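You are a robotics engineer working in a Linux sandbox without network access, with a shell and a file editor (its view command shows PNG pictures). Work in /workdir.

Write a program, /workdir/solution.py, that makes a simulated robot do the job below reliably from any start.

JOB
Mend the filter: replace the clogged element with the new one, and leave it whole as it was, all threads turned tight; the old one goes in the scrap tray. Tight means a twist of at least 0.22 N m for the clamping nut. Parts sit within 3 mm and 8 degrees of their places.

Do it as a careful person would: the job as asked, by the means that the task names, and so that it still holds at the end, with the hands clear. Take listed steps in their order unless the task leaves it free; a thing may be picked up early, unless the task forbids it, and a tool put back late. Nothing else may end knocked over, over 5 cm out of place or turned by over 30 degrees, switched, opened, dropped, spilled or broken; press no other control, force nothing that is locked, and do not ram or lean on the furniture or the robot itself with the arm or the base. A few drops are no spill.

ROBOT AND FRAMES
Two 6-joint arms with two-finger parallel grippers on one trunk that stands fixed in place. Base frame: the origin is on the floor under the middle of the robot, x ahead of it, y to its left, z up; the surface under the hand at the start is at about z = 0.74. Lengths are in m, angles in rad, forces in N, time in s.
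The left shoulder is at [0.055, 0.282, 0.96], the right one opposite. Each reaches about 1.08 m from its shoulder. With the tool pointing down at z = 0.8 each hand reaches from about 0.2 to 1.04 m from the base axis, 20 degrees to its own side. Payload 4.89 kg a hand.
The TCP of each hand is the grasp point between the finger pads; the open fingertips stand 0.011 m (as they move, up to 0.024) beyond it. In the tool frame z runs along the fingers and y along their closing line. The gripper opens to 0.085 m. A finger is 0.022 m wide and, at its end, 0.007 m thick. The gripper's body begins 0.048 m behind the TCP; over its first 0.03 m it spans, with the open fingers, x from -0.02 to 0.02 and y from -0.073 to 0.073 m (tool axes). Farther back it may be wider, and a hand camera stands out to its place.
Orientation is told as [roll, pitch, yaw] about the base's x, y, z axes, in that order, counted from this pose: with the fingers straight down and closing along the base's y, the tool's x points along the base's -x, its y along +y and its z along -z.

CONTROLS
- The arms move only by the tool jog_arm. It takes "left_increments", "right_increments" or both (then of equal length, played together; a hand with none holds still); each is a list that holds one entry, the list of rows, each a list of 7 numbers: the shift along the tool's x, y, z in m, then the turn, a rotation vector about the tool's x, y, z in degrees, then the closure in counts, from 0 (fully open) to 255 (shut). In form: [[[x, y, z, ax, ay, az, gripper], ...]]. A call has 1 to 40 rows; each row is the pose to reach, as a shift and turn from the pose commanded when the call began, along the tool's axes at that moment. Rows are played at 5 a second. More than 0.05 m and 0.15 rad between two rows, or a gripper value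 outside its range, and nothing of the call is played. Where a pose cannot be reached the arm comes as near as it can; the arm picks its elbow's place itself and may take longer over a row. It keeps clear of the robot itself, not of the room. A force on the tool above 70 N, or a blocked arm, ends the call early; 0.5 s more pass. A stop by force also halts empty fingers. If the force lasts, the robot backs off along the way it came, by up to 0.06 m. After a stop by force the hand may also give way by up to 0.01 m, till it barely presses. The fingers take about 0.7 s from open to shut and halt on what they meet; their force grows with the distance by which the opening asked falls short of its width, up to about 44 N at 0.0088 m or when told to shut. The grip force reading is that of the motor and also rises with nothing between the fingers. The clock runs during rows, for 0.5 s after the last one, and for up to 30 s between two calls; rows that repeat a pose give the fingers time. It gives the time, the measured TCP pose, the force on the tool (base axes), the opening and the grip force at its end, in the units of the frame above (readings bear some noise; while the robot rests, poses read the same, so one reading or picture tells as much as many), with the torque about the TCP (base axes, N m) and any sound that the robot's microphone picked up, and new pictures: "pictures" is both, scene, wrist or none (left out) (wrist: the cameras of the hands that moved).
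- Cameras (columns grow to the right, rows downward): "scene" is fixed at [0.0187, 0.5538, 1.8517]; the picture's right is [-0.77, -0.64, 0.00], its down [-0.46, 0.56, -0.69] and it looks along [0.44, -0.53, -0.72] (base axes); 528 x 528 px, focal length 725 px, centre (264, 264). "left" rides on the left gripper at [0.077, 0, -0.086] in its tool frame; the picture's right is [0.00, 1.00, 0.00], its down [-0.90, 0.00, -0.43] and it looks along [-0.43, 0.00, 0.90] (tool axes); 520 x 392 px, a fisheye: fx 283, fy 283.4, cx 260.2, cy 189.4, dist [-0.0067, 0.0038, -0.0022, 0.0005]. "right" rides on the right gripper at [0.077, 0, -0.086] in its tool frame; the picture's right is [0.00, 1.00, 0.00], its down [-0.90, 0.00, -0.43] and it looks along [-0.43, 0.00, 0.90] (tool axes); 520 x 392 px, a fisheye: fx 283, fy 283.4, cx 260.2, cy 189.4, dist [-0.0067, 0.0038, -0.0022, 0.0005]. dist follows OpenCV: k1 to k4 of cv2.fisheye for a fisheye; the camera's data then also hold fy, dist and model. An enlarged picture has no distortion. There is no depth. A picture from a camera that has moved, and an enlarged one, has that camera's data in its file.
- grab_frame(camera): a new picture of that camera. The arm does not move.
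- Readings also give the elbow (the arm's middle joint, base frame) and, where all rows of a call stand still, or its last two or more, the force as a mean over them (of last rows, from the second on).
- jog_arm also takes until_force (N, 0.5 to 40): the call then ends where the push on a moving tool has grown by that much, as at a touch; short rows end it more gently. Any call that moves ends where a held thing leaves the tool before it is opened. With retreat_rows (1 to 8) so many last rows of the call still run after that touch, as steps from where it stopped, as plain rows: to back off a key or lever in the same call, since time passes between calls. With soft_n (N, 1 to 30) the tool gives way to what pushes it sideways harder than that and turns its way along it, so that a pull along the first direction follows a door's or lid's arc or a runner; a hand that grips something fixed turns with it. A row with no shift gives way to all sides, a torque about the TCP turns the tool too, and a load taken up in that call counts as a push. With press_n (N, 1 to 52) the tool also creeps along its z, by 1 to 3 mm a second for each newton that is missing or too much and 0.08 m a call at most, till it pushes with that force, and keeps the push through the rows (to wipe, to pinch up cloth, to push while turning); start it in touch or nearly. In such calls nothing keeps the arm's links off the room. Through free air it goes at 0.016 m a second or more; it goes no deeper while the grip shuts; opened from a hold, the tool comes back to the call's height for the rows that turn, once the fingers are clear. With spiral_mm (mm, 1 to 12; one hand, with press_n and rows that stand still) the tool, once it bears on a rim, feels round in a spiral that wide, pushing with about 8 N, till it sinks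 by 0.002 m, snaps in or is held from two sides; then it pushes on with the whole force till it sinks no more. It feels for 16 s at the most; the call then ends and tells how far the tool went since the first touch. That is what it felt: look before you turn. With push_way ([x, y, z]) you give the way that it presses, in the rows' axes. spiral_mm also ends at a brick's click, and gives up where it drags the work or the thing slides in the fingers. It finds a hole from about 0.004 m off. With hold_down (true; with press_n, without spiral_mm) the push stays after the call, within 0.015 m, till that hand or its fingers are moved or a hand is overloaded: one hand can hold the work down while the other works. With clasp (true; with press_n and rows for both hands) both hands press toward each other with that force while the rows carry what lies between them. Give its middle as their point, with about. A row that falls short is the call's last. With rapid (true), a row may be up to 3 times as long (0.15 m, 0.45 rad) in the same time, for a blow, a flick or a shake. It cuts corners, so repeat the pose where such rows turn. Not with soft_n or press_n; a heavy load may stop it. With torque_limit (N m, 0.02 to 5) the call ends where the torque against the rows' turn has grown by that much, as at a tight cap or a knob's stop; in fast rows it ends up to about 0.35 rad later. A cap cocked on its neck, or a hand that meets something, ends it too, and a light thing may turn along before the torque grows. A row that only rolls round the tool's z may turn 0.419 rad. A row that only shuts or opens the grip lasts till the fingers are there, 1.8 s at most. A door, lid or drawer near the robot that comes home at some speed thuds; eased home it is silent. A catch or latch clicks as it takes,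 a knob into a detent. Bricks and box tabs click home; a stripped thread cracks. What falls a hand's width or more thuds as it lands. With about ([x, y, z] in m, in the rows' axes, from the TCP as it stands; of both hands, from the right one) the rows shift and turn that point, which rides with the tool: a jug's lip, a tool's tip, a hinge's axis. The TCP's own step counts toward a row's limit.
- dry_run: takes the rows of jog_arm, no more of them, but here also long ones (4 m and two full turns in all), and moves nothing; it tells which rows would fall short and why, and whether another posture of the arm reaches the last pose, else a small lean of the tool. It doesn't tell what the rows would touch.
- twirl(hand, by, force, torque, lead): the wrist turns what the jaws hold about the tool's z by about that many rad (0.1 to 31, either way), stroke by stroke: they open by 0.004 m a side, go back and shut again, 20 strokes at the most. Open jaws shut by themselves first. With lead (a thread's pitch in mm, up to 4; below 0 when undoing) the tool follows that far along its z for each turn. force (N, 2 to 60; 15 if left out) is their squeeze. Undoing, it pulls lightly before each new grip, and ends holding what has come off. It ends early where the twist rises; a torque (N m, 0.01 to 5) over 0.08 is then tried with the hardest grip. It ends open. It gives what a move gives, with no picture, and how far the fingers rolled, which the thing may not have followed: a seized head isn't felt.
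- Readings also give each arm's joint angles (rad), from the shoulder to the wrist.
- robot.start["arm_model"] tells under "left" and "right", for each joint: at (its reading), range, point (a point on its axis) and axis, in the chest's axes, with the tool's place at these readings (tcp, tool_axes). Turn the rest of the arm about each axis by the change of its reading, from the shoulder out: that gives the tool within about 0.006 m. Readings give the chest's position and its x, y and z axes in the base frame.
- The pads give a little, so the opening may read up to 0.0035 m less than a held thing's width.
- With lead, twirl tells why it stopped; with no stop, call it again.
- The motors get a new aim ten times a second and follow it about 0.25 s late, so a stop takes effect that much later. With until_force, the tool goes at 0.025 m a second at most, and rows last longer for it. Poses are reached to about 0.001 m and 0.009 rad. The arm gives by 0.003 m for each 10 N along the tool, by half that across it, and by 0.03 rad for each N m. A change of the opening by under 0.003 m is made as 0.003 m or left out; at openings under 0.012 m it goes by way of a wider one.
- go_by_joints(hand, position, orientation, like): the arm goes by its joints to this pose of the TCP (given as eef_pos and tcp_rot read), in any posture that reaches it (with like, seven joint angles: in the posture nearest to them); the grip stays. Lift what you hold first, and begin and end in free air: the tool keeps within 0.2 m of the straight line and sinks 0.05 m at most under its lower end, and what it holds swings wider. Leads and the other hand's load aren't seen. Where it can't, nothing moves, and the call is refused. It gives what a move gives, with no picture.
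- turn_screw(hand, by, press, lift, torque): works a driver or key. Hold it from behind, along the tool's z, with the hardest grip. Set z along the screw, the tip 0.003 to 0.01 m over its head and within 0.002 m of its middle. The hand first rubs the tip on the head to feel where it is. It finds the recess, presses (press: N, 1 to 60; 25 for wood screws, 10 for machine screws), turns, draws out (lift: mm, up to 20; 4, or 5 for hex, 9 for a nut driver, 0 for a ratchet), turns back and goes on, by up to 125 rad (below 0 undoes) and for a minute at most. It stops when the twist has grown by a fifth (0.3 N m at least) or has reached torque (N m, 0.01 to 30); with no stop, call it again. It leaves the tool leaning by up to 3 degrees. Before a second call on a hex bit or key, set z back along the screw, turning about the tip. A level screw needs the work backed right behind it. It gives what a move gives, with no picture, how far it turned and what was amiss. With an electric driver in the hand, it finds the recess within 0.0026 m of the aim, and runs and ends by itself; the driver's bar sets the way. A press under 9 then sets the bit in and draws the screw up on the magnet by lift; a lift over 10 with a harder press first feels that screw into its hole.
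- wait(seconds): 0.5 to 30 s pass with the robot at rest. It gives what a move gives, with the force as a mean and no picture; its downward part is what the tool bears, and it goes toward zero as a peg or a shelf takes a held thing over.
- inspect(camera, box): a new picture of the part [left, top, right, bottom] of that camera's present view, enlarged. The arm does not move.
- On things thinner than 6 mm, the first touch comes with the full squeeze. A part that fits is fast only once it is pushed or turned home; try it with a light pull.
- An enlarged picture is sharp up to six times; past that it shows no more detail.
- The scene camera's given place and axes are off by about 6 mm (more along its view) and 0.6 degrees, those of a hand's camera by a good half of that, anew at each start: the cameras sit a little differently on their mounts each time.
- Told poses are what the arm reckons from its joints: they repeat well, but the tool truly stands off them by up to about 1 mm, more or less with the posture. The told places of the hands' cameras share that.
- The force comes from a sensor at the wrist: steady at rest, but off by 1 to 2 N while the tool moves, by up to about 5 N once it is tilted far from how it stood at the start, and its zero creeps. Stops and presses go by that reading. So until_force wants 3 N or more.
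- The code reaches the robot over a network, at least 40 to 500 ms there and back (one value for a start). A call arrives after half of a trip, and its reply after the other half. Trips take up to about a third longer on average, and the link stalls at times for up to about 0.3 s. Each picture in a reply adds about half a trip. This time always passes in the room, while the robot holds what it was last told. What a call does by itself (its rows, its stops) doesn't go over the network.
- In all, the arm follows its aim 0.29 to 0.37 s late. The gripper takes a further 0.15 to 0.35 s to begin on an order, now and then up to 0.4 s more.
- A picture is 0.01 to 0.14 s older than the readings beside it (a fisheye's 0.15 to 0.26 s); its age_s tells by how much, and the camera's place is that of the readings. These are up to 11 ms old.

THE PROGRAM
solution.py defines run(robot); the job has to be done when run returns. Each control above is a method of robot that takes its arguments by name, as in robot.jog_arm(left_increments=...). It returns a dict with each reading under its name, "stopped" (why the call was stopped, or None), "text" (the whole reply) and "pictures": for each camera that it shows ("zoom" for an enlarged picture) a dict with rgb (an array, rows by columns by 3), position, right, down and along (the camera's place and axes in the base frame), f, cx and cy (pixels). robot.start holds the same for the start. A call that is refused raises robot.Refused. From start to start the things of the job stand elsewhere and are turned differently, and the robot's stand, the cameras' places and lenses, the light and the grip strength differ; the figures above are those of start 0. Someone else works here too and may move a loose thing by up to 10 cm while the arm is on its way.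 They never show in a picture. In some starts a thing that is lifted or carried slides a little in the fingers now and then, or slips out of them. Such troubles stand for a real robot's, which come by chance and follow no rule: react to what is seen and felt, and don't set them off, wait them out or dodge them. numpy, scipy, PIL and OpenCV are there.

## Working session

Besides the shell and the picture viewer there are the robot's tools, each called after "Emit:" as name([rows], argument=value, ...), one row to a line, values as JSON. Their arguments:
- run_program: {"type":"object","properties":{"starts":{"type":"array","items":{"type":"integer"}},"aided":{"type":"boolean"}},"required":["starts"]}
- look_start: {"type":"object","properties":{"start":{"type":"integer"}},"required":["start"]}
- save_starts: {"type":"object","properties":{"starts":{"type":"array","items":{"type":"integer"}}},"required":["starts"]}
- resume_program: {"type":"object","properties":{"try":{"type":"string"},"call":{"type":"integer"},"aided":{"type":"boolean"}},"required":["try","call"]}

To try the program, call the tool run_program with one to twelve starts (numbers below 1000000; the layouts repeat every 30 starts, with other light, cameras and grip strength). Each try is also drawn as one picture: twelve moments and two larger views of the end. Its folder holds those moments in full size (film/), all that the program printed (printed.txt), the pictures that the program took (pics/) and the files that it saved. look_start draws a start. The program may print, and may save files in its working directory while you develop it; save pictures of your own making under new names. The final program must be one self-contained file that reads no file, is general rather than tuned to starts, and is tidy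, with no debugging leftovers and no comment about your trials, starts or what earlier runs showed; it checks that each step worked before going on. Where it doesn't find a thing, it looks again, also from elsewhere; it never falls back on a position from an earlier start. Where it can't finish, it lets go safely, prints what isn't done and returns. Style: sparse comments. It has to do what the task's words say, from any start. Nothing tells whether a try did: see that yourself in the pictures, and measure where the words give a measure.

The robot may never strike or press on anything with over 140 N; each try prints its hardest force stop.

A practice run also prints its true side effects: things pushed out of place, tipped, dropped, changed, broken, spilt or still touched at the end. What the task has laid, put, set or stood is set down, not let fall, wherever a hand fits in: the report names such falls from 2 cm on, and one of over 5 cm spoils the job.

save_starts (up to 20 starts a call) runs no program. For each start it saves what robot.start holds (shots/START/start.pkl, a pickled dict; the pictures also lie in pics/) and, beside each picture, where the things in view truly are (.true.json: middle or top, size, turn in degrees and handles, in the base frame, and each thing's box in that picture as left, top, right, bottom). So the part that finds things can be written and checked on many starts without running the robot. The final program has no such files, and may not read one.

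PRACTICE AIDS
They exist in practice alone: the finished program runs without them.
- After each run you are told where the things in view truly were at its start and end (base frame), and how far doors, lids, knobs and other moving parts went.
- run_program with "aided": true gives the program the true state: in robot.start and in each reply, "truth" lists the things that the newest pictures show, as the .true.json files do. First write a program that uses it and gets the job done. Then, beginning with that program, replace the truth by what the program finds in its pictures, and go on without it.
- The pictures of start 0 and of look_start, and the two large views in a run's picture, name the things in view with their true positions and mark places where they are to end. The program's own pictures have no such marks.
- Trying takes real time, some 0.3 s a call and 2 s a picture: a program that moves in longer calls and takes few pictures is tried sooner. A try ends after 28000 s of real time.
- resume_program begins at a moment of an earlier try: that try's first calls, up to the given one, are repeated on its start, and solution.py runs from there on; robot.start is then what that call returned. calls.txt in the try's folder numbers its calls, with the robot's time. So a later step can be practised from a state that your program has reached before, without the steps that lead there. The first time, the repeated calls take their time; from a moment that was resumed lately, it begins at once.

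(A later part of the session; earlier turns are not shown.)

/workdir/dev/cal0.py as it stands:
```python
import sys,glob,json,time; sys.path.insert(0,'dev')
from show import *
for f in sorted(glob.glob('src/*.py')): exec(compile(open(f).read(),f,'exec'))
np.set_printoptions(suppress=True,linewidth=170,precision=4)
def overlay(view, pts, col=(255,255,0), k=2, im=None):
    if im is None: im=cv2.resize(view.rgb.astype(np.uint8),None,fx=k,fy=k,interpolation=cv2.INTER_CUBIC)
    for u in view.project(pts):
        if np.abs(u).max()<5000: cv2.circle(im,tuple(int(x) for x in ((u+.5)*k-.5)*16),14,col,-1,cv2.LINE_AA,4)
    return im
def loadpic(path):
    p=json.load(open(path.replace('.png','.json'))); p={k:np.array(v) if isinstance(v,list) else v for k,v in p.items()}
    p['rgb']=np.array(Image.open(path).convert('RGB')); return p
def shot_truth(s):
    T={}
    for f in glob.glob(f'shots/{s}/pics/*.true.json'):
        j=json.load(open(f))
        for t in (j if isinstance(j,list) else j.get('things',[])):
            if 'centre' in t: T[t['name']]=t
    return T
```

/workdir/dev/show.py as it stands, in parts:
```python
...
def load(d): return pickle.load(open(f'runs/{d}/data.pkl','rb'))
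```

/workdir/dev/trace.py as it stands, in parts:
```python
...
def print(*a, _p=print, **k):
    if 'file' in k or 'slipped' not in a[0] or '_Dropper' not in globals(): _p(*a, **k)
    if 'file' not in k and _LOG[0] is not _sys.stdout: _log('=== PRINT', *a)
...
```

```bash
cd /workdir && cat src/b_shapes.py src/c_view.py src/f_fit.py
```

```text
# ---------------------------------------------------------------- shapes

class Shape:
    """A turned part. Profiles are (radius, height) in mm from its foot; rims are the edges that show."""

    def __init__(self, outer, bore, rims):
        self.outer, self.bore, self.rims = (np.array(p, float) * MM for p in (outer, bore, rims))
        self.radius, self.height = self.outer.max(axis=0)
        self.size = np.hypot(self.radius, self.height / 2)
        line = np.vstack([[self.bore[0, 0], 0], self.outer, [self.bore[-1, 0], self.height]])
        points, normals = [], []
        for p, q in zip(line, line[1:]):
            count = int(norm(q - p) / 0.004 + 0.7)
            for k in range(count):
                r, h = p + (q - p) * (k + 0.5) / count
                around = max(6, int(2 * np.pi * r / 0.005))
                points.append(circle(r, h, around))
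                normals.append(unit(circle((q - p)[1], (p - q)[0], around)))
        self.points, self.normals = np.vstack(points), np.vstack(normals)

    @staticmethod
    def radius_at(profile, h):
        return np.interp(h, profile[:, 1] + np.arange(len(profile)) * 1e-9, profile[:, 0])


class Body:
    """A shape with the place of its foot and the direction of its axis."""

    def __init__(self, shape, foot, axis=EZ):
        self.shape, self.foot, self.axis = shape, foot, axis
        self.middle = foot + axis * shape.height / 2
        self.tilt = angle_between(axis, EZ)

    def moved(self, shift, rotation=np.eye(3), pivot=0.0):
        return Body(self.shape, rotation @ (self.foot - pivot) + pivot + shift, rotation @ self.axis)

    def reversed(self):
        return Body(self.shape, self.foot + self.axis * self.shape.height, -self.axis)

    def lowest(self):
        r, h = self.shape.outer.T
        return self.foot[2] + (h * self.axis[2] - r * np.sin(self.tilt)).min()

    def resting(self, point):
        """Shifted so that its middle is over that point and its lowest edge as high as it."""
        return self.moved(point - at_height(self.middle, self.lowest()))

    def distance(self, points):
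        """About how far the points are from the material; below zero inside it."""
        h = (points - self.foot) @ self.axis
        r = np.sqrt(np.maximum(((points - self.foot) ** 2).sum(axis=-1) - h * h, 0))
        outer, bore = (Shape.radius_at(p, h) for p in (self.shape.outer, self.shape.bore))
        return np.maximum.reduce([r - outer, np.where(bore > 0, bore - r, -1.0), -h, h - self.shape.height])

    def skin(self):
        frame = np.array([*across(self.axis), self.axis])
        return self.foot + self.shape.points @ frame, self.shape.normals @ frame

    def edges(self, eye):
        """Points and tangents on the rims and on the flanks' outlines, where the eye sees them."""
        aside = (eye - self.foot) - self.axis * ((eye - self.foot) @ self.axis)
        u = unit(aside) if norm(aside) > MM else across(self.axis)[0]
        v = np.cross(self.axis, u)
        points, tangents = [], []
        for r, h in self.shape.rims:
            a = np.linspace(0, 2 * np.pi, int(np.clip(r / 0.25 / MM, 28, 80)), endpoint=False)[:, None]
            points.append(self.foot + self.axis * h + r * (np.cos(a) * u + np.sin(a) * v))
            tangents.append(np.cos(a) * v - np.sin(a) * u)
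        for (r, low), (next_r, high) in zip(self.shape.outer, self.shape.outer[1:]):
            if r == next_r and high - low > 3 * MM and norm(aside) > 1.2 * r:
                h = np.linspace(low + MM / 2, high - MM / 2, int(np.clip((high - low) / 1.5 / MM, 4, 30)))[:, None]
                a = np.arccos(r / norm(aside))
                for side in (-1, 1):
                    points.append(self.foot + self.axis * h + r * (np.cos(a) * u + side * np.sin(a) * v))
                    tangents.append(np.tile(self.axis, (len(h), 1)))
        points, tangents = np.vstack(points), np.vstack(tangents)
        seen = in_sight(points, eye, self.distance)
        return points[seen], tangents[seen]


NUT = Shape(outer=[(10, 0), (10, 9), (17, 9), (19.4, 11.2), (19.4, 22.3), (17, 25)],
            bore=[(4, 0), (4, 20), (0, 20), (0, 25)],
            rims=[(10, 0), (4, 0), (19.4, 11.2), (19.4, 22.3), (17, 25)])
WASHER = Shape(outer=[(11, 0), (11.5, 0.5), (11.5, 8.5), (11, 9)],
               bore=[(5.15, 0), (4.35, 0.8), (4.35, 8.2), (5.15, 9)],
               rims=[(11, 0), (11.5, 0.5), (11.5, 8.5), (11, 9), (5.15, 0), (4.35, 0.8), (4.35, 8.2), (5.15, 9)])
COVER = Shape(outer=[(25.9, 0), (25.9, 58), (26.4, 58), (26.4, 84), (25.9, 84), (25.9, 90.8), (23, 94)],
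              bore=[(22.5, 0), (22.5, 88), (4.9, 88), (4.9, 94)],
              rims=[(25.9, 0), (22.5, 0), (25.9, 90.8), (23, 94), (4.9, 94)])
RETAINER = Shape(outer=[(8.7, 0), (9.9, 1.2), (9.9, 6), (15.5, 6), (16, 6.5), (16, 15.5), (15.5, 16), (8, 16),
                        (8, 21.4), (7.4, 22)],
                 bore=[(5, 0), (4.4, 0.8), (4.4, 21.2), (5, 22)],
                 rims=[(8.7, 0), (9.9, 1.2), (15.5, 6), (16, 6.5), (16, 15.5), (15.5, 16), (8, 21.4), (7.4, 22),
                       (4.4, 0.8), (4.4, 21.2), (5, 22)])
ELEMENT = Shape(outer=[(15.3, 0), (15.9, 0.6), (15.9, 6.5), (15.5, 6.5), (15.5, 57.5), (15.9, 57.5), (15.9, 63.4),
                       (15.3, 64)],
                bore=[(11.1, 0), (10.35, 0.8), (10.35, 63.2), (11.1, 64)],
                rims=[(15.9, 0.6), (15.9, 6.5), (15.9, 57.5), (15.9, 63.4), (10.35, 0.8), (10.35, 63.2)])


# ---------------------------------------------------------------- pictures

def sample(image, pixels):
    flat = pixels.reshape(-1, 2).astype(np.float32)
    padded = np.vstack([flat, np.zeros((1024 - len(flat) % 1024, 2), np.float32)]).reshape(-1, 1024, 2)
    values = cv2.remap(image, padded, None, cv2.INTER_LINEAR, borderMode=cv2.BORDER_CONSTANT)
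    return values.reshape(len(padded) * 1024, -1)[:len(flat)].reshape(pixels.shape[:-1] + image.shape[2:])


def above(value, limit, soft=0.05):
    return np.clip((value - limit) / soft + 0.5, 0, 1)


class View:
    """A picture with its camera. The mount corrects the camera's place and axes, in its own frame."""

    def __init__(self, picture, mount, wood=None):
        self.rgb = np.asarray(picture['rgb'], np.float32)
        self.size = np.array(self.rgb.shape[1::-1])
        self.told_eye = np.array(picture['position'], float)
        self.told_axes = Rotation.from_matrix(np.c_[picture['right'], picture['down'], picture['along']]).as_matrix()
        self.focal = np.array([picture['f'], picture.get('fy', picture['f'])])
        self.centre = np.array([picture['cx'], picture['cy']]) - 0.5
        self.dist = picture.get('dist')
        self.wood, self.slopes, self.tints = wood, {}, None
        self.open = np.ones(self.rgb.shape[:2], np.float32)
        self.remount(mount)

    def remount(self, mount):
        self.eye = self.told_eye + self.told_axes @ mount[:3]
        self.axes = self.told_axes @ turn(mount[3:])

    def project(self, points):
        q = (points - self.eye) @ self.axes
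        if self.dist is None:
            return self.centre + self.focal * q[..., :2] / np.maximum(q[..., 2:], 1e-6)
        r = np.maximum(np.linalg.norm(q[..., :2], axis=-1, keepdims=True), 1e-9)
        angle = np.arctan2(r, q[..., 2:])
        bend = np.polyval([*self.dist[::-1], 1], np.minimum(angle * angle, 2))
        return self.centre + self.focal * q[..., :2] / r * angle * bend

    def covers(self, pixels, margin=4):
        return ((pixels > margin) & (pixels < self.size - 1 - margin)).all(axis=-1)

    def scale(self, point):
        """Pixels per metre at that point."""
        return norm(self.project(point + self.axes[:, 0] * MM) - self.project(point)) / MM

    def block(self, points, radius):
        """Leave out what these points hide."""
        points = points[(points - self.eye) @ self.axes[:, 2] > 0.02]
        for pixel, distance in zip(self.project(points), np.linalg.norm(points - self.eye, axis=1)):
            cv2.circle(self.open, tuple(int(x) for x in pixel), int(self.focal[0] * radius / distance) + 1, 0, -1)

    def colour(self, name):
        """How much each pixel has that colour, judged against the table's wood."""
        if self.tints is None:
            log = np.log((cv2.GaussianBlur(self.rgb, (0, 0), 0.8) + 10) / (self.wood + 10)).astype(np.float32)
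            light, green, blue = log.mean(axis=2), log[..., 1] - log[..., 0], log[..., 2] - log[..., 1]
            yellow = 0.33 * np.minimum(light, 0) - blue
            self.tints = dict(
                wood=above(green, -0.2) * above(-green, -0.08) * above(-yellow, -0.2) * above(-blue, -0.1),
                white=above(light, -0.15, 0.3) * above(blue, 0.1) * above(green, 0.05) * above(-green, -0.27),
                steel=above(light, -1, 0.3) * above(blue, 0.06) * above(green, 0.07) * above(-green, -0.25),
                green=above(green, 0.17) * above(green - blue, 0.3),
                teal=above(green, 0.28) * above(blue, 0.2),
                black=above(-light, 0.75, 0.2) * above(blue, -0.05, 0.1) * above(green, 0) * above(-green, -0.42),
                red=above(-green, 0.42, 0.1) * above(blue, -0.25, 0.1),
                brown=above(yellow, 0.22, 0.1) * above(-green, -0.08) * above(green, -0.55))
        return self.tints[name] * self.open

    def slope(self, blur):
        """The colour gradient's structure tensor (xx, xy, yy)."""
        if blur not in self.slopes:
            image = cv2.GaussianBlur(np.sqrt(self.rgb + 8), (0, 0), blur)
            gx, gy = (cv2.Sobel(image, cv2.CV_32F, *d, ksize=3) * (blur / 8) for d in ((1, 0), (0, 1)))
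            self.slopes[blur] = np.dstack([(gx * gx).sum(axis=2), (gx * gy).sum(axis=2), (gy * gy).sum(axis=2)])
        return self.slopes[blur]


class Outline:
    """A model's edges laid over a picture, and how they move there when it shifts or turns about a pivot."""

    FAINT = 0.09 ** 2

    def __init__(self, view, model, pivot):
        points, tangents = model.edges(view.eye)
        keep = view.covers(view.project(points))
        points, tangents = points[keep], tangents[keep]
        self.view, self.pixels = view, view.project(points)
        self.along = unit(view.project(points + 1e-5 * tangents) - self.pixels)
        self.normals = self.along[:, ::-1] * [1, -1]
        moves = [*np.eye(3), *(np.cross(e, points - pivot) for e in np.eye(3))]
        self.flow = np.stack([view.project(points + 1e-5 * m) - self.pixels for m in moves], axis=-1) / 1e-5

    def contrast(self, pixels, blur):
        """Squared contrast across and along the edge at each of its points."""
        s = sample(self.view.slope(blur), pixels)
        nx, ny = self.normals.T.astype(np.float32)
        cross = s[..., 0] * (nx * nx) + s[..., 1] * (2 * nx * ny) + s[..., 2] * (ny * ny)
        return cross, s[..., 0] + s[..., 2] - cross

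    def match(self, shifts, blur):
        """How well the edges match after each of these small shifts."""
        pixels = self.pixels + np.tensordot(shifts, self.flow[..., :3], axes=(1, 2))
        cross, along = self.contrast(pixels, blur)
        score = ((cross - 2 * along) / (cross + along + 4 * self.FAINT)).clip(-0.3, 1)
        return score.sum(axis=1) / max(len(self.pixels), 60)

    def measure(self, reach):
        """The offsets to the nearest fitting edges in the picture, their weights and their derivatives."""
        steps = spaced(reach + 0.5, 0.5)
        line = self.pixels + steps[:, None, None] * self.normals
        strip = line + np.array([-1.5, 0, 1.5])[:, None, None, None] * self.along
        cross, along = (c.mean(axis=0) for c in self.contrast(strip, 1.1))
        peak = (cross[1:-1] >= cross[:-2]) & (cross[1:-1] > cross[2:])
        clear = ((cross - 3 * along) / (cross + along + self.FAINT)).clip(0, 1)[1:-1] * peak
        k, i = (clear * np.exp(-(steps[1:-1, None] / reach) ** 2)).argmax(axis=0), np.arange(len(self.pixels))
        low, mid, high = (np.sqrt(np.maximum(cross[k + j, i], 0)) for j in range(3))
        offset = steps[k + 1] + (0.25 * (high - low) / np.maximum(2 * mid - low - high, 1e-9)).clip(-0.3, 0.3)
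        return offset, clear[k, i], np.einsum('ni,nij->nj', self.normals, self.flow)


REACHES = (14, 11, 8, 6, 5, 4, 3, 3)


def robust_step(offset, weight, jacobian, reach, prior, spread):
    """One robust least-squares step; prior is where the unknowns are expected, spread how surely."""
    step, noise = np.zeros(len(spread)), max(1.2, reach / 3)
    for _ in range(4):
        w = weight / (noise ** 2 + (offset - jacobian @ step) ** 2) / 3
        step = np.linalg.solve((jacobian.T * w) @ jacobian + np.diag(spread ** -2.0),
                               (jacobian.T * w) @ offset + prior / spread ** 2)
    return step


def agreement(offset, weight):
    return float(np.sum(weight * np.exp(-(offset / 2) ** 2))) / max(len(offset), 60)


# ---------------------------------------------------------------- measuring

def blur_for(view, point, step):
    return int(np.clip(round(0.7 * step * view.scale(point)), 2, 7))


def calibrate(views, filter_):
    """The camera's mount and the filter's place, from pictures of it taken from several sides."""
    spread = np.r_[[0.004] * 3, [0.006] * 3, 0.03, 0.03, 1e-5, 0.1]
    state = np.r_[np.zeros(6), filter_.origin, filter_.yaw]
    expected = state.copy()

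    def apply():
        for view in views:
            view.remount(state[:6])
        return Filter(state[6:9].copy(), state[9])

    for reach, step in ((0.018, 0.003), (0.006, 0.0015)):
        model, rows, found = apply(), [], []
        shifts = grid(*[spaced(reach, step)] * 3)
        for view in views:
            score = Outline(view, model, model.origin).match(shifts, blur_for(view, model.origin, step))
            rows.append(np.c_[-view.axes, np.zeros((3, 3)), np.eye(3), np.zeros(3)] / step)
            found.append(shifts[score.argmax()] / step)
        state += robust_step(np.concatenate(found), 3.0, np.vstack(rows), 0, expected - state, spread)
    for reach in (*REACHES, 3):
        model, rows = apply(), []
        for view in views:
            offset, weight, flow = Outline(view, model, view.eye).measure(reach)
            yaw = flow[:, 5] + flow[:, :3] @ np.cross(EZ, view.eye - model.origin)
            rows.append((offset, weight, np.c_[-flow[:, :3] @ view.axes, -flow[:, 3:] @ view.axes, flow[:, :3], yaw]))
        offset, weight, jacobian = (np.concatenate(r) for r in zip(*rows))
        state += robust_step(offset, weight, jacobian, reach, expected - state, spread)
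    return state[:6], apply(), agreement(offset, weight)


RESTING = np.array([0.01, 0.01, 0.0007, 0.01, 0.01, 0.3])
STACKED = np.array([0.001, 0.001, 0.004, 0.01, 0.01, 0.01])
FIRM = np.array([0.001, 0.0004, 0.001, 0.006, 0.015, 0.01])
GRIPPED = np.array([0.001, 0.0004, 0.003, 0.01, 0.08, 0.01])
LOOSE = np.array([0.01, 0.01, 0.006, 0.2, 0.2, 0.3])


def refine(body, views, spread, frame, pivot):
    """Move the body till its edges lie on the pictures'; spread is its freedom along and about the frame's axes."""
    basis, moved = np.kron(np.eye(2), frame), np.zeros(6)
    for reach in REACHES:
        rows = [Outline(view, body, pivot).measure(reach) for view in views]
        offset, weight, flow = (np.concatenate(r) for r in zip(*rows))
        step = robust_step(offset, weight, flow @ basis, reach, -moved, spread)
        shift, rotation = np.split(basis @ step, 2)
        body, pivot, moved = body.moved(shift, turn(rotation), pivot), pivot + shift, moved + step
    return body, agreement(offset, weight)


def colour_share(body, view, colour, shifts=np.zeros((1, 3))):
    """How much of the side that faces the camera has that colour, after each of the shifts."""
    points, normals = body.skin()
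    points = (points - MM * normals)[(normals * unit(view.eye - points)).sum(axis=1) > 0.18]
    return sample(view.colour(colour), view.project(points[::len(points) // 40 + 1] + shifts[:, None])).mean(axis=1)


def fit(part, views, guesses, shifts, step, spread, frame=np.eye(3), pinch=None, count=1):
    """Try each guess at each shift and refine the best few; gives (body, edge score, colour score), best first."""
    ranked = []
    for body in guesses:
        score = sum(Outline(view, body, body.middle).match(shifts, blur_for(view, body.middle, step))
                    + 0.3 * colour_share(body, view, part.colour, shifts) for view in views)
        ranked.append((score.max(), body.moved(shifts[score.argmax()])))
    found = []
    for _, body in sorted(ranked, key=lambda pair: -pair[0])[:count]:
        pivot = body.middle if pinch is None else body.foot + body.axis * pinch
        body, score = refine(body, views, spread, frame, pivot)
        body = body.reversed() if part.two_ended and pinch is None and body.axis[2] < 0 else body
        found.append((body, score, np.mean([colour_share(body, view, part.colour) for view in views])))
    return sorted(found, key=lambda entry: -entry[1] - 0.2 * entry[2])


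def fit_held(part, body, pose, view):
    """Where a held body is: as it was gripped, unless the picture shows that it has slid or swung."""
    closing = pose.rotation[:, 1]
    aside = unit(np.cross(closing, -EZ))
    frame = np.c_[aside, closing, np.cross(aside, closing)]
    pinch = np.clip((pose.backed(-0.012).position - body.foot) @ body.axis, *part.band)
    pivot = body.foot + body.axis * pinch
    firm, firm_score = refine(body, [view], FIRM, frame, pivot)
    guesses = [body.moved(0.0, turn(closing * angle), pivot) for angle in spaced(0.42, 0.06)]
    shifts = grid(spaced(0.003, 0.001), [0], np.arange(-0.008, 0.02, 0.001)) @ frame.T
    slid, slid_score, _ = fit(part, [view], guesses, shifts, 0.001, GRIPPED, frame, pinch, count=3)[0]
    if slid_score > max(firm_score + 0.05, 0.25):
        return slid
    return firm if firm_score > 0.25 else body


def convincing(edges, colour):
    return edges > 0.33 and colour > 0.08


def sight_meets(thing, eye, points, floor):
    """Which sight lines through these points meet the thing on their way to the floor."""
    ways = unit(points - eye)
    gone, met = np.zeros(len(points)), np.zeros(len(points), bool)
    for _ in range(20):
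        gap = thing.distance(eye + ways * gone[:, None])
        met |= gap < 0.005
        gone = np.minimum(gone + np.abs(gap), (floor - eye[2]) / ways[:, 2])
    return met


def blobs(view, part, bench):
    """Places on the bench, at the height of a lying part, where the part's colour stands out from what is known."""
    cell = 0.003
    xs, ys = np.arange(-0.45, 0.4, cell), np.arange(-0.6, 0.55, cell)
    points = bench.filter.origin + grid(xs, ys, [part.shape.radius])
    share = sample(cv2.GaussianBlur(view.colour(part.colour), (0, 0), 1.0), view.project(points))
    for thing in bench.things(but=part):
        if thing is not bench.tray:
            lit = np.flatnonzero(share > 0.02)
            share[lit[sight_meets(thing, view.eye, points[lit], bench.table)]] *= 0.25 * (thing is bench.filter)
    share, size = share.reshape(len(xs), -1), 0.7 * part.shape.radius / cell
    strength = ndimage.gaussian_filter(share, size) - ndimage.gaussian_filter(share, 3 * size)
    peaks = (strength == ndimage.maximum_filter(strength, int(3 * size))) & (strength > 0.02)
    return list(zip(strength[peaks], points[peaks.ravel()]))
```

```bash
cd /workdir && cat dev/build.sh dev/trace.py dev/stage.py dev/lg.sh dev/hl.sh dev/pics.py dev/ed.py; ls; ls tries 2>/dev/null | tail -30
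```

```text
#!/bin/bash
cd /workdir; if [ "$1" = final ]; then cat src/*.py > solution.py; else cat src/*.py dev/trace.py "$@" > solution.py; fi; python3 -m py_compile solution.py; wc -l solution.py


# ================= practice wrapper (not part of the final program)
import pickle as _pk, time as _tm, traceback as _tb, functools as _ft, sys as _sys
np.set_printoptions(suppress=True, linewidth=200, precision=4)
_LOG = [None]; _TRUTH = {}; _REC = []; _N = [0]
def _log(*a):
    print(*a, file=_LOG[0], flush=True)
def _b(b):
    return 'None' if b is None else f'mid={b.middle.round(4)} ax={b.axis.round(3)}'
class _Robot:
    def __init__(s, robot):
        s._r, s.start, s.Refused = robot, robot.start, robot.Refused
        s._keep('start', {}, robot.start)
    def _keep(s, name, kw, r):
        d = dict(r)
        d['pictures'] = {k: {**p, 'rgb': cv2.imencode('.png', np.asarray(p['rgb']))[1]} for k, p in (r.get('pictures') or {}).items()}
        if _REC is not None:
            with open('rec.pkl', 'ab') as f: _pk.dump((name, kw, d), f)
        for t in r.get('truth', []):
            if 'centre' in t: _TRUTH[t['name']] = (_N[0], t)
    def __getattr__(s, name):
        def call(**kw):
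            _N[0] += 1
            try: r = getattr(s._r, name)(**kw)
            except s.Refused as e:
                _log(_N[0], name, 'REFUSED', e, kw); raise
            s._keep(name, kw, r)
            h = kw.get('hand') or kw.get('camera') or ('left' if 'left_increments' in kw else 'right')
            opts = {k: v for k, v in kw.items() if 'increments' not in k and k not in ('hand', 'camera')}
            if h + '_eef_pos' in r:
                rows = kw.get(h + '_increments', [[]])[0]
                extra = [l for l in r['text'].split('\n') if not l.startswith(('left', 'right', 'chest', 'time', 'stopped'))]
                _log(f"{_N[0]:4d} {r['time']:.1f} {name[:4]} {h[0]} n={len(rows)} g={rows[-1][6] if rows else ''}", opts or '', 'p', r[h + '_eef_pos'], 'rot', r[h + '_tcp_rot'], 'F', r[h + '_wrist_force'], 'T', r[h + '_wrist_torque'], 'w', r[h + '_width'], (r['stopped'] or '')[:110], extra or '')
            else:
                _log(f'{_N[0]:4d} {name} {h[0]}', opts or '', r['text'][:300] if name == 'dry_run' else '')
            return r
        return call
_TN = {'clamping nut': 'nut', 'sealing washer': 'washer', 'cover': 'cover', 'retainer': 'retainer', 'clogged element': 'clogged', 'new element': 'new element'}
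def _true(part):
    for k, (n, t) in _TRUTH.items():
        if _TN[part.name] in k and 'goal' not in k and ('nut' not in k or 'clamping' in k) and n >= _N[0] - 1: return f" TRUE {t['centre']} tilt {t.get('tilt')} yaw {t.get('yaw')}"
    return ''
def _wrap(owner, name, after=None, before=None):
    f = owner[name] if isinstance(owner, dict) else getattr(owner, name)
    @_ft.wraps(f)
    def g(*a, **k):
        if before: before(*a, **k)
        t = _tm.process_time(); r = f(*a, **k)
        if after: _log(f'     > {name}', after(r, *a, **k), f'[{_tm.process_time() - t:.1f}s]')
        return r
    if isinstance(owner, dict): owner[name] = g
    else: setattr(owner, name, g)
_G = globals()
_wrap(_G, 'calibrate', lambda r, *a: f'mount {(r[0][:3] * 1e3).round(1)} {np.degrees(r[0][3:]).round(2)} o {r[1].origin} score {r[2]:.2f}')
_wrap(_G, 'fit', lambda r, part, *a, **k: f'{part.name} ' + ' | '.join(f'{_b(b)} e={e:.2f} c={c:.2f}' for b, e, c in r[:2]) + _true(part))
_wrap(Job, 'gauge', lambda r, s, arm: f'{arm.side} {r.origin}')
_wrap(Job, 'survey', lambda r, s: ' '.join(f'{t.origin} {t.yaw:.2f}' for t in (s.bench.filter, s.bench.tray, s.bench.leaflet) if t))
_wrap(Job, 'see_held', lambda r, s, arm: f'{arm.part.name} tool: {_b(arm.held)} world: {_b(arm.pose.carry(arm.held))}' + _true(arm.part), lambda s, arm: _log('     < held', _b(arm.held)))
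_wrap(Job, 'find', lambda r, s, part: f'{part.name} {_b(part.body)}', lambda s, part: _log('=== find', part.name, s.last_seen.get(part)))
_wrap(Job, 'examine', None, lambda s, part, point: _log('     < examine', point))
_wrap(Job, 'find_tray', lambda r, s, arm: f'{r.origin} {r.yaw:.2f} {_TRUTH.get("scrap tray", (0, {}))[1].get("centre")}')
_wrap(Job, 'bring', None, lambda s, part, deliver, goal: _log('=== bring', part.name, deliver.__name__))
def print(*a, _p=print, **k):
    if 'file' in k or 'slipped' not in a[0] or '_Dropper' not in globals(): _p(*a, **k)
    if 'file' not in k and _LOG[0] is not _sys.stdout: _log('=== PRINT', *a)
_wrap(Planner, 'grasp', lambda r, s, arms, part: f'{r[0].side} p={r[1].position} z={r[1].pointing.round(2)} x={r[1].rotation[:, 0].round(2)} open={r[2]:.3f}')
_wrap(_G, 'is_bare', lambda r, v, spot: f'{spot} {r}')
_run = run
def run(robot):
    _LOG[0] = open('log.txt', 'w') if _REC is not None else _sys.stdout
    try: _G.get('_main', _run)(_Robot(robot))
    except Exception:
        _log(_tb.format_exc()); print(_tb.format_exc()[-600:])


# ================= staged drops (practice only)
_P_DROP = 0.75
_state = {'armed': False}
class _Dropper:
    def __init__(s, robot):
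        s._r, s.start, s.Refused = robot, robot.start, robot.Refused
        s.rng = np.random.default_rng(int(np.asarray(robot.start['pictures']['left']['rgb']).sum()))
    def __getattr__(s, name):
        return getattr(s._r, name)
    def jog_arm(s, **kw):
        key = 'left_increments' if 'left_increments' in kw else 'right_increments'
        arm = getattr(s.job, key.split('_')[0]); rows = kw[key][0]
        if arm.part and _state['armed'] and rows[0][6] == 255 and 'until_force' not in kw and 'press_n' not in kw and len(rows) >= 6 and s.rng.random() < 0.8:
            _state['armed'] = False
            k = int(s.rng.integers(0, len(rows) - 3)); g = max(0, round(255 * (1 - (arm.width + 0.008) / 0.085)))
            rows = [r[:6] + [g if i >= k else 255] for i, r in enumerate(rows[:k + 4])]
            s._r.jog_arm(**{key: [rows]})
            r = dict(s._r.jog_arm(**{key: [[[0.0] * 6 + [255]] * 4]}))
            r['stopped'] = 'the held thing left the tool'
            _log('=== STAGED DROP', arm.part.name, r[key.split('_')[0] + '_eef_pos'])
            return r
        return s._r.jog_arm(**kw)
_bring = Job.bring
def _bring2(self, part, deliver, goal):
    _state['armed'] = self.robot.rng.random() < _P_DROP
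    return _bring(self, part, deliver, goal)
Job.bring = _bring2
_init = Job.__init__
def _init2(self, robot):
    _init(self, robot); robot.job = self
Job.__init__ = _init2
def _main(robot):
    _run(_Dropper(robot))
#!/bin/bash
# compact log: lg.sh RUN from to
sed -n "${2:-1},${3:-\$}p" runs/$1/log.txt | sed -e 's/ rot \[\([^]]*\)\]/ r[\1]/; s/, / /g; s/  */ /g; s/stopped in row/ST/; s/the force on the tool changed.*/force/' | cut -c1-${4:-230}
#!/bin/bash
# high-level log: hl.sh RUN [from] [to] [width]
grep -n -v '^ *[0-9]' runs/$1/log.txt | awk -F: -v a=${2:-1} -v b=${3:-99999} '$1>=a && $1<=b' | grep -v 'calibrate\|gauge\|< held\|is_bare.*True\|< examine' | sed -e 's/, / /g; s/  */ /g; s/\[ /[/g; s/ | mid.*TRUE/ TRUE/; s/ | mid[^T]*$//; s/ world:.*TRUE/ TRUE/; s/clamping //; s/sealing //; s/ \[[0-9.]*s\]//' | cut -c1-${4:-170}
"""pics.py RUN size n1 n2 ...: sheet of the pictures of those calls"""
exec(open('dev/replay.py').read().replace("__name__=='__main__'","0"))
rec=records(sys.argv[1]); ims=[]
for n in sys.argv[3:]:
    if ':' in n: rec=records(n.split(':')[0]); n=n.split(':')[1]
    for p in decode(rec[int(n)][2])['pictures'].values(): ims.append(p['rgb'])
sheet(ims,min(len(ims),1300//int(sys.argv[2])),int(sys.argv[2]))
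def sub(f,a,b):
    f='src/'+{'a':'a_head','b':'b_shapes','c':'c_view','d':'d_world','e':'e_hand','f':'f_fit','g':'g_plan','h':'h_job'}.get(f,f)+'.py'
    s=open(f).read(); assert s.count(a)==1,(f,a,s.count(a)); open(f,'w').write(s.replace(a,b))
def between(f,a,b,new):
    f='src/'+{'a':'a_head','b':'b_shapes','c':'c_view','d':'d_world','e':'e_hand','f':'f_fit','g':'g_plan','h':'h_job'}.get(f,f)+'.py'
    s=open(f).read(); assert s.count(a)==1,(f,a,s.count(a)); i=s.index(a); j=s.index(b,i+len(a)) if b else len(s)
    open(f,'w').write(s[:i]+new+s[j:])
__pycache__
dev
old
pics
runs
shots
solution.py
src
start0
```

```bash
cd /workdir && dev/build.sh final; ls runs | tail -30; grep -h dry_run runs/*/log.txt | head -5; cat dev/replay.py; cat dev/t14.py
```

```text
1481 solution.py
023_start10
023_start11
023_start12
023_start14
023_start16
023_start17
023_start20
023_start23
023_start29
023_start4
023_start7
023_start8
024_start108
024_start109
024_start111
024_start112
024_start115
024_start116
024_start118
024_start131
024_start144
024_start157
024_start162
024_start175
025_start1
025_start10
025_start23
025_start3
025_start5
025_start9
"""replay a recorded run offline with the current source: python3 dev/replay.py RUN [extra files]"""
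exec(open('dev/cal0.py').read()); exec(compile(open('dev/trace.py').read(),'dev/trace.py','exec'))
def records(run):
    out=[]
    with open(f'runs/{run}/rec.pkl','rb') as f:
        while True:
            try: out.append(pickle.load(f))
            except EOFError: return out
def decode(r):
    return {**r,'pictures':{k:{**p,'rgb':cv2.imdecode(p['rgb'],1)} for k,p in r['pictures'].items()}}
class Diverged(BaseException): pass
class Replay:
    class Refused(Exception): pass
    def __init__(s,run): s.rec=records(run); s.start=decode(s.rec[0][2]); s.i=0
    def __getattr__(s,name):
        def call(**kw):
            s.i+=1
            if s.i>=len(s.rec) or s.rec[s.i][0]!=name: raise Diverged(f'{s.i} {name}')
            return decode(s.rec[s.i][2])
        return call
if __name__=='__main__':
    _REC=None
    for f in sys.argv[2:]: exec(compile(open(f).read(),f,'exec'))
    try: run(Replay(sys.argv[1]))
    except Diverged as e: print('diverged at',e)
"""offline: can a dropped part be stood up again? t14.py N [part]"""
exec(open('dev/replay.py').read().replace("__name__=='__main__'","0"))
import collections,builtins
_log=lambda *a:None; print=builtins.print
rng=np.random.default_rng(int(sys.argv[3]) if len(sys.argv)>3 else 0)
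R=Replay('023_start4'); job=Job(R); b=job.bench; plan=job.plan
def put(arm,pose):
    poses=plan.route(arm,pose)
    if poses is None: return False
    arm.angles=plan.follow(arm,arm.angles,poses); arm.aim=arm.pose=pose; return True
home={a:a.chain.solve(a.angles,a.home) for a in job.arms}
def reset():
    for a in job.arms: a.angles=home[a]; a.aim=a.pose=a.home; a.part=a.held=None; a.width=.085
def scene(name):
    o=np.array([rng.choice([.595,.595,.645,.695,.745]),rng.choice([-.06,-.01,.04,.04]),.74])
    b.filter=Filter(o,0); b.tray=Tray(o+[.03,-.24,0],0); b.surroundings=Surroundings(b.filter)
    b.leaflet=Leaflet(o+[rng.uniform(.11,.17),rng.uniform(-.08,.1),0],rng.uniform(-.15,.15))
    for p in b.parts: p.body=None
    while 1:
        b.new.body=Body(ELEMENT,o+[rng.uniform(-.15,.1),rng.uniform(0,.27),0])
        if b.distance(b.new.body.skin()[0],but=b.new).min()>.025: break
    order=['nut','washer','cover','retainer','old']; k=order.index(name) if name in order else 5
    for i,n in enumerate(order):
        p=getattr(b,n)
        if i<k and n!='old': p.body=Body(p.shape,plan.spots(p,False)[0])
        elif i>k: p.body=b.seated(p)
    part=getattr(b,name); part.body=None
    while 1:
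        tilt=rng.choice(part.tilts); pos=o+np.r_[rng.normal([-.1,-.1 if name=='old' else 0],.1),0]
        body=Body(part.shape,pos,level(rng.uniform(0,7))*np.sin(tilt)+EZ*np.cos(tilt)).resting(pos)
        if b.distance(body.skin()[0]).min()>0 and pos[0]>o[0]-.38: part.body=body; return part
stats=collections.defaultdict(collections.Counter)
for name in (sys.argv[2].split(',') if len(sys.argv)>2 else ['nut','washer','cover','retainer','old','new']):
  for trial in range(int(sys.argv[1])):
    reset(); part=scene(name); t0=round(np.degrees(part.body.tilt)); first=part.body; path=[]; res='loop'; tm=time.time()
    gap=b.distance(first.skin()[0],but=part).min()
    for step in range(4):
        reset()
        try: arm,pose,opening=plan.grasp(job.arms_for(part.body.middle),part)
        except Trouble: res='nograsp'; break
        held=pose.relate(part.body); put(arm,pose.backed(standoff(pose,part.body))); arm.angles=plan.follow(arm,arm.angles,[pose.shifted(EZ*.03)],links=False); arm.aim=arm.pose=pose.shifted(EZ*.03)
        if arm.angles is None: res='nolift'; break
        arm.part,arm.held,arm.width=part,held,part.width; part.body=None
        path.append(round(np.degrees(angle_between(held.axis,-EZ))))
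        if is_square(held): res='ok'; break
        for spot in plan.spots(part,True):
            look=any(plan.room([q],np.vstack([hand_points(.085),held.skin()[0]]))>.02 and put(arm,q) for q in (Pose(spot+level(y)*.06+EZ*r,down(y)) for r,y in itertools.product((.19,.25,.31),(0,.8,-.8))))
            L=look and next((l for l in itertools.islice(plan.landings(part,held,spot,drop=.011),12) if put(arm,l.shifted(EZ*.055))),None)
            if L: break
        else: res='nopark'; break
        part.body=L.carry(held); part.body=part.body.resting(at_height(part.body.middle,.74))
        if name=='retainer' and abs(part.body.tilt-np.pi/2)<.1 or name=='nut' and abs(part.body.tilt-np.pi/2)<.1: pass
    stats[name,t0][res+str(path if res=='ok' else '')]+=1
    if res!='ok': print(name,t0,res,path,'at',(first.middle-b.filter.origin)[:2].round(3),'ax',first.axis.round(2),f'gap {gap:.3f} ox {b.filter.origin[0]} {time.time()-tm:.0f}s',flush=True)
for k in sorted(stats): print(k,dict(stats[k]))
```

```bash
cd /workdir && dev/hl.sh 025_start9 | tail -60
```

```text
1: > survey [0.5986 -0.0527 0.74 ] -0.02 [0.6286 -0.2942 0.74 ] 0.00 [0.7186 -0.0714 0.74 ] 0.12
30:=== find new element None
38: > fit new element mid=[0.4916 0.047 0.7716] ax=[0.002 0.007 1. ] e=0.68 c=0.36 TRUE [0.492 0.047 0.772] tilt 0 yaw -67.0
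39: > find new element mid=[0.4916 0.047 0.7716] ax=[0.002 0.006 1. ]
40:=== bring nut park
41: > grasp right p=[0.595 -0.0599 0.9124] z=[-0. 0. -1.] x=[-1. 0. 0.] open=0.061
44: > fit nut mid=[0.5951 -0.0598 0.8966] ax=[-0.001 -0.002 1. ] e=0.53 c=0.73 TRUE [0.595 -0.06 0.897] tilt 0 yaw -90.0
56:=== STAGED DROP nut [0.5486 -0.0808 0.9499]
57:=== PRINT Trying again: the nut slipped out of the fingers.
60:=== find new element None
68: > fit new element mid=[0.4918 0.0472 0.7713] ax=[0.002 0.003 1. ] e=0.64 c=0.38 TRUE [0.492 0.047 0.772] tilt 0 yaw -67.0
69: > find new element mid=[0.4918 0.0472 0.7714] ax=[0. 0.002 1. ]
70:=== find nut [0.5479 -0.0809 0.9502]
75: > fit nut mid=[0.5872 -0.0618 0.9014] ax=[0.124 -0.068 0.99 ] e=0.14 c=0.00 TRUE [0.379 -0.156 0.752] tilt 180 yaw -145.0
83: > fit nut mid=[0.3785 -0.1558 0.752 ] ax=[-0.027 -0.02 -0.999] e=0.59 c=0.67 TRUE [0.379 -0.156 0.752] tilt 180 yaw -145.0
84: > find nut mid=[0.3786 -0.1558 0.7523] ax=[-0.003 -0.005 -1. ]
85: > grasp right p=[0.3855 -0.1558 0.7622] z=[-0.87 -0. -0.5 ] x=[-0.5 0. 0.87] open=0.061
88: > fit nut mid=[0.3793 -0.156 0.7536] ax=[0. -0.001 -1. ] e=0.49 c=0.71 TRUE [0.379 -0.156 0.752] tilt 180 yaw -145.0
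103: > fit nut mid=[0.4063 -0.1004 0.8128] ax=[1. 0.001 -0.017] e=0.51 c=0.15 TRUE [0.406 -0.1 0.813] tilt 90 yaw -90.0
104: > see_held nut tool: mid=[-0.0049 0.0002 0.0126] ax=[-0.865 0.005 0.502] TRUE [0.406 -0.1 0.813] tilt 90 yaw -90.0
110: > fit nut mid=[0.4054 -0.0986 0.7595] ax=[1. -0.002 0. ] e=0.52 c=0.30 TRUE [0.406 -0.098 0.759] tilt 90 yaw -90.0
111: > grasp left p=[0.4134 -0.1004 0.7725] z=[-0.5 0.23 -0.84] x=[0.87 0.13 -0.48] open=0.061
116: > fit nut mid=[0.4055 -0.0986 0.7591] ax=[1. 0.019 -0.005] e=0.58 c=0.33 TRUE [0.406 -0.098 0.759] tilt 90 yaw -90.0
130: > fit nut mid=[0.4048 -0.0989 0.8072] ax=[0.016 -0.008 1. ] e=0.55 c=0.18 TRUE [0.406 -0.099 0.808] tilt 0 yaw 92.0
131: > see_held nut tool: mid=[-0.0005 -0.0004 0.0159] ax=[0.864 0. -0.504] TRUE [0.406 -0.099 0.808] tilt 0 yaw 92.0
137: > fit nut mid=[0.406 -0.099 0.7525] ax=[0.002 -0.002 1. ] e=0.54 c=0.31 TRUE [0.407 -0.099 0.752] tilt 0 yaw 92.0
138: > grasp right p=[0.4061 -0.099 0.7675] z=[-0. 0. -1.] x=[-1. 0. 0.] open=0.061
142: > fit nut mid=[0.4063 -0.0989 0.7525] ax=[0.003 -0.002 1. ] e=0.59 c=0.48 TRUE [0.407 -0.099 0.752] tilt 0 yaw 92.0
149:=== PRINT Trying again: the fingers did not get the nut.
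150:=== find new element None
153:=== PRINT Trying again: the right arm was held up: it fell short.
154:=== find nut [0.406 -0.099 0.7525]
161:=== PRINT Trying again: the right arm was held up: stopped in row 9 (right hand): the force on the tool passed its limit at 70 N (the readings are from after the stop
162:=== find nut [0.406 -0.099 0.7525]
169:=== PRINT Trying again: the right arm was held up: it fell short.
170:=== find nut [0.406 -0.099 0.7525]
173:=== PRINT Trying again: the right arm was held up: it fell short.
174:=== find nut [0.406 -0.099 0.7525]
181:=== PRINT Trying again: the right arm was held up: it fell short.
182:=== find nut [0.406 -0.099 0.7525]
185:=== PRINT Trying again: the right arm was held up: it fell short.
186:=== find nut [0.406 -0.099 0.7525]
193:=== PRINT Trying again: the right arm was held up: stopped in row 9 (right hand): the force on the tool passed its limit at 70 N (the readings are from after the stop
194:=== find nut [0.406 -0.099 0.7525]
201:=== PRINT Trying again: the right arm was held up: stopped in row 9 (left hand): the force on the tool passed its limit at 70 N (the readings are from after the stop)
202:=== find nut [0.406 -0.099 0.7525]
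209:=== PRINT Trying again: the right arm was held up: stopped in row 9 (right hand): the force on the tool passed its limit at 70 N (the readings are from after the stop
210:=== find nut [0.406 -0.099 0.7525]
217:=== PRINT Trying again: the right arm was held up: stopped in row 9 (right hand): the force on the tool passed its limit at 70 N (the readings are from after the stop
218:=== find nut [0.406 -0.099 0.7525]
229: > fit nut mid=[0.4062 -0.0993 0.7526] ax=[0.002 0.006 1. ] e=0.59 c=0.77 TRUE [0.407 -0.099 0.752] tilt 0 yaw 92.0
230: > find nut mid=[0.4063 -0.0993 0.7525] ax=[0. 0.003 1. ]
231: > grasp right p=[0.4063 -0.0992 0.7675] z=[-0. -0. -1.] x=[-0.71 -0.71 0. ] open=0.061
234:=== PRINT Trying again: the right arm was held up: it fell short.
235: > grasp right p=[0.4063 -0.0992 0.7675] z=[-0. -0. -1.] x=[-0.71 -0.71 0. ] open=0.061
238:=== PRINT Trying again: the right arm was held up: it fell short.
239:=== PRINT Not done: the nut could not be brought to its place.
```

```bash
cd /workdir && python3 - <<'E'
import pickle
s=pickle.load(open('shots/0/start.pkl','rb'))
import numpy as np
np.set_printoptions(suppress=True,precision=4,linewidth=200)
for k,v in s['arm_model']['right'].items(): print(k,np.array(v))
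print([k for k in s])
E
```

```text
at [ 0.0967 -0.0721  0.      1.5984  1.5261  1.5703  0.0981]
range [[-2.9671  2.9671]
 [-1.6581  1.9548]
 [ 0.      0.    ]
 [ 0.0349  2.8623]
 [-1.1519  4.7648]
 [-2.9671  2.9671]
 [-3.0543  3.0543]]
point [[ 0.06   -0.42    0.    ]
 [ 0.0467 -0.2826  0.    ]
 [ 0.0467 -0.2826  0.    ]
 [ 0.0289 -0.416   0.4239]
 [ 0.4186 -0.3782  0.4414]
 [ 0.4064 -0.2518  0.4414]
 [ 0.5059 -0.2421  0.3414]]
axis [[ 0.      0.      1.    ]
 [-0.0966  0.9953  0.    ]
 [ 0.      0.      0.    ]
 [-0.0966  0.9953  0.    ]
 [ 0.0966 -0.9953  0.    ]
 [-0.9953 -0.0966  0.0001]
 [-0.0002  0.0005 -1.    ]]
slides [False False False False False False False]
tcp [ 0.5059 -0.242   0.1993]
tool_axes [[-1.      0.0013  0.0002]
 [ 0.0013  1.      0.0005]
 [-0.0002  0.0005 -1.    ]]
['stopped', 'text', 'time', 'left_eef_pos', 'left_tcp_rot', 'left_wrist_force', 'left_wrist_torque', 'left_width', 'left_finger_force', 'left_joint angles', 'left_elbow', 'right_eef_pos', 'right_tcp_rot', 'right_wrist_force', 'right_wrist_torque', 'right_width', 'right_finger_force', 'right_joint angles', 'right_elbow', 'chest position', 'chest axes', 'pictures', 'arm_model']
```

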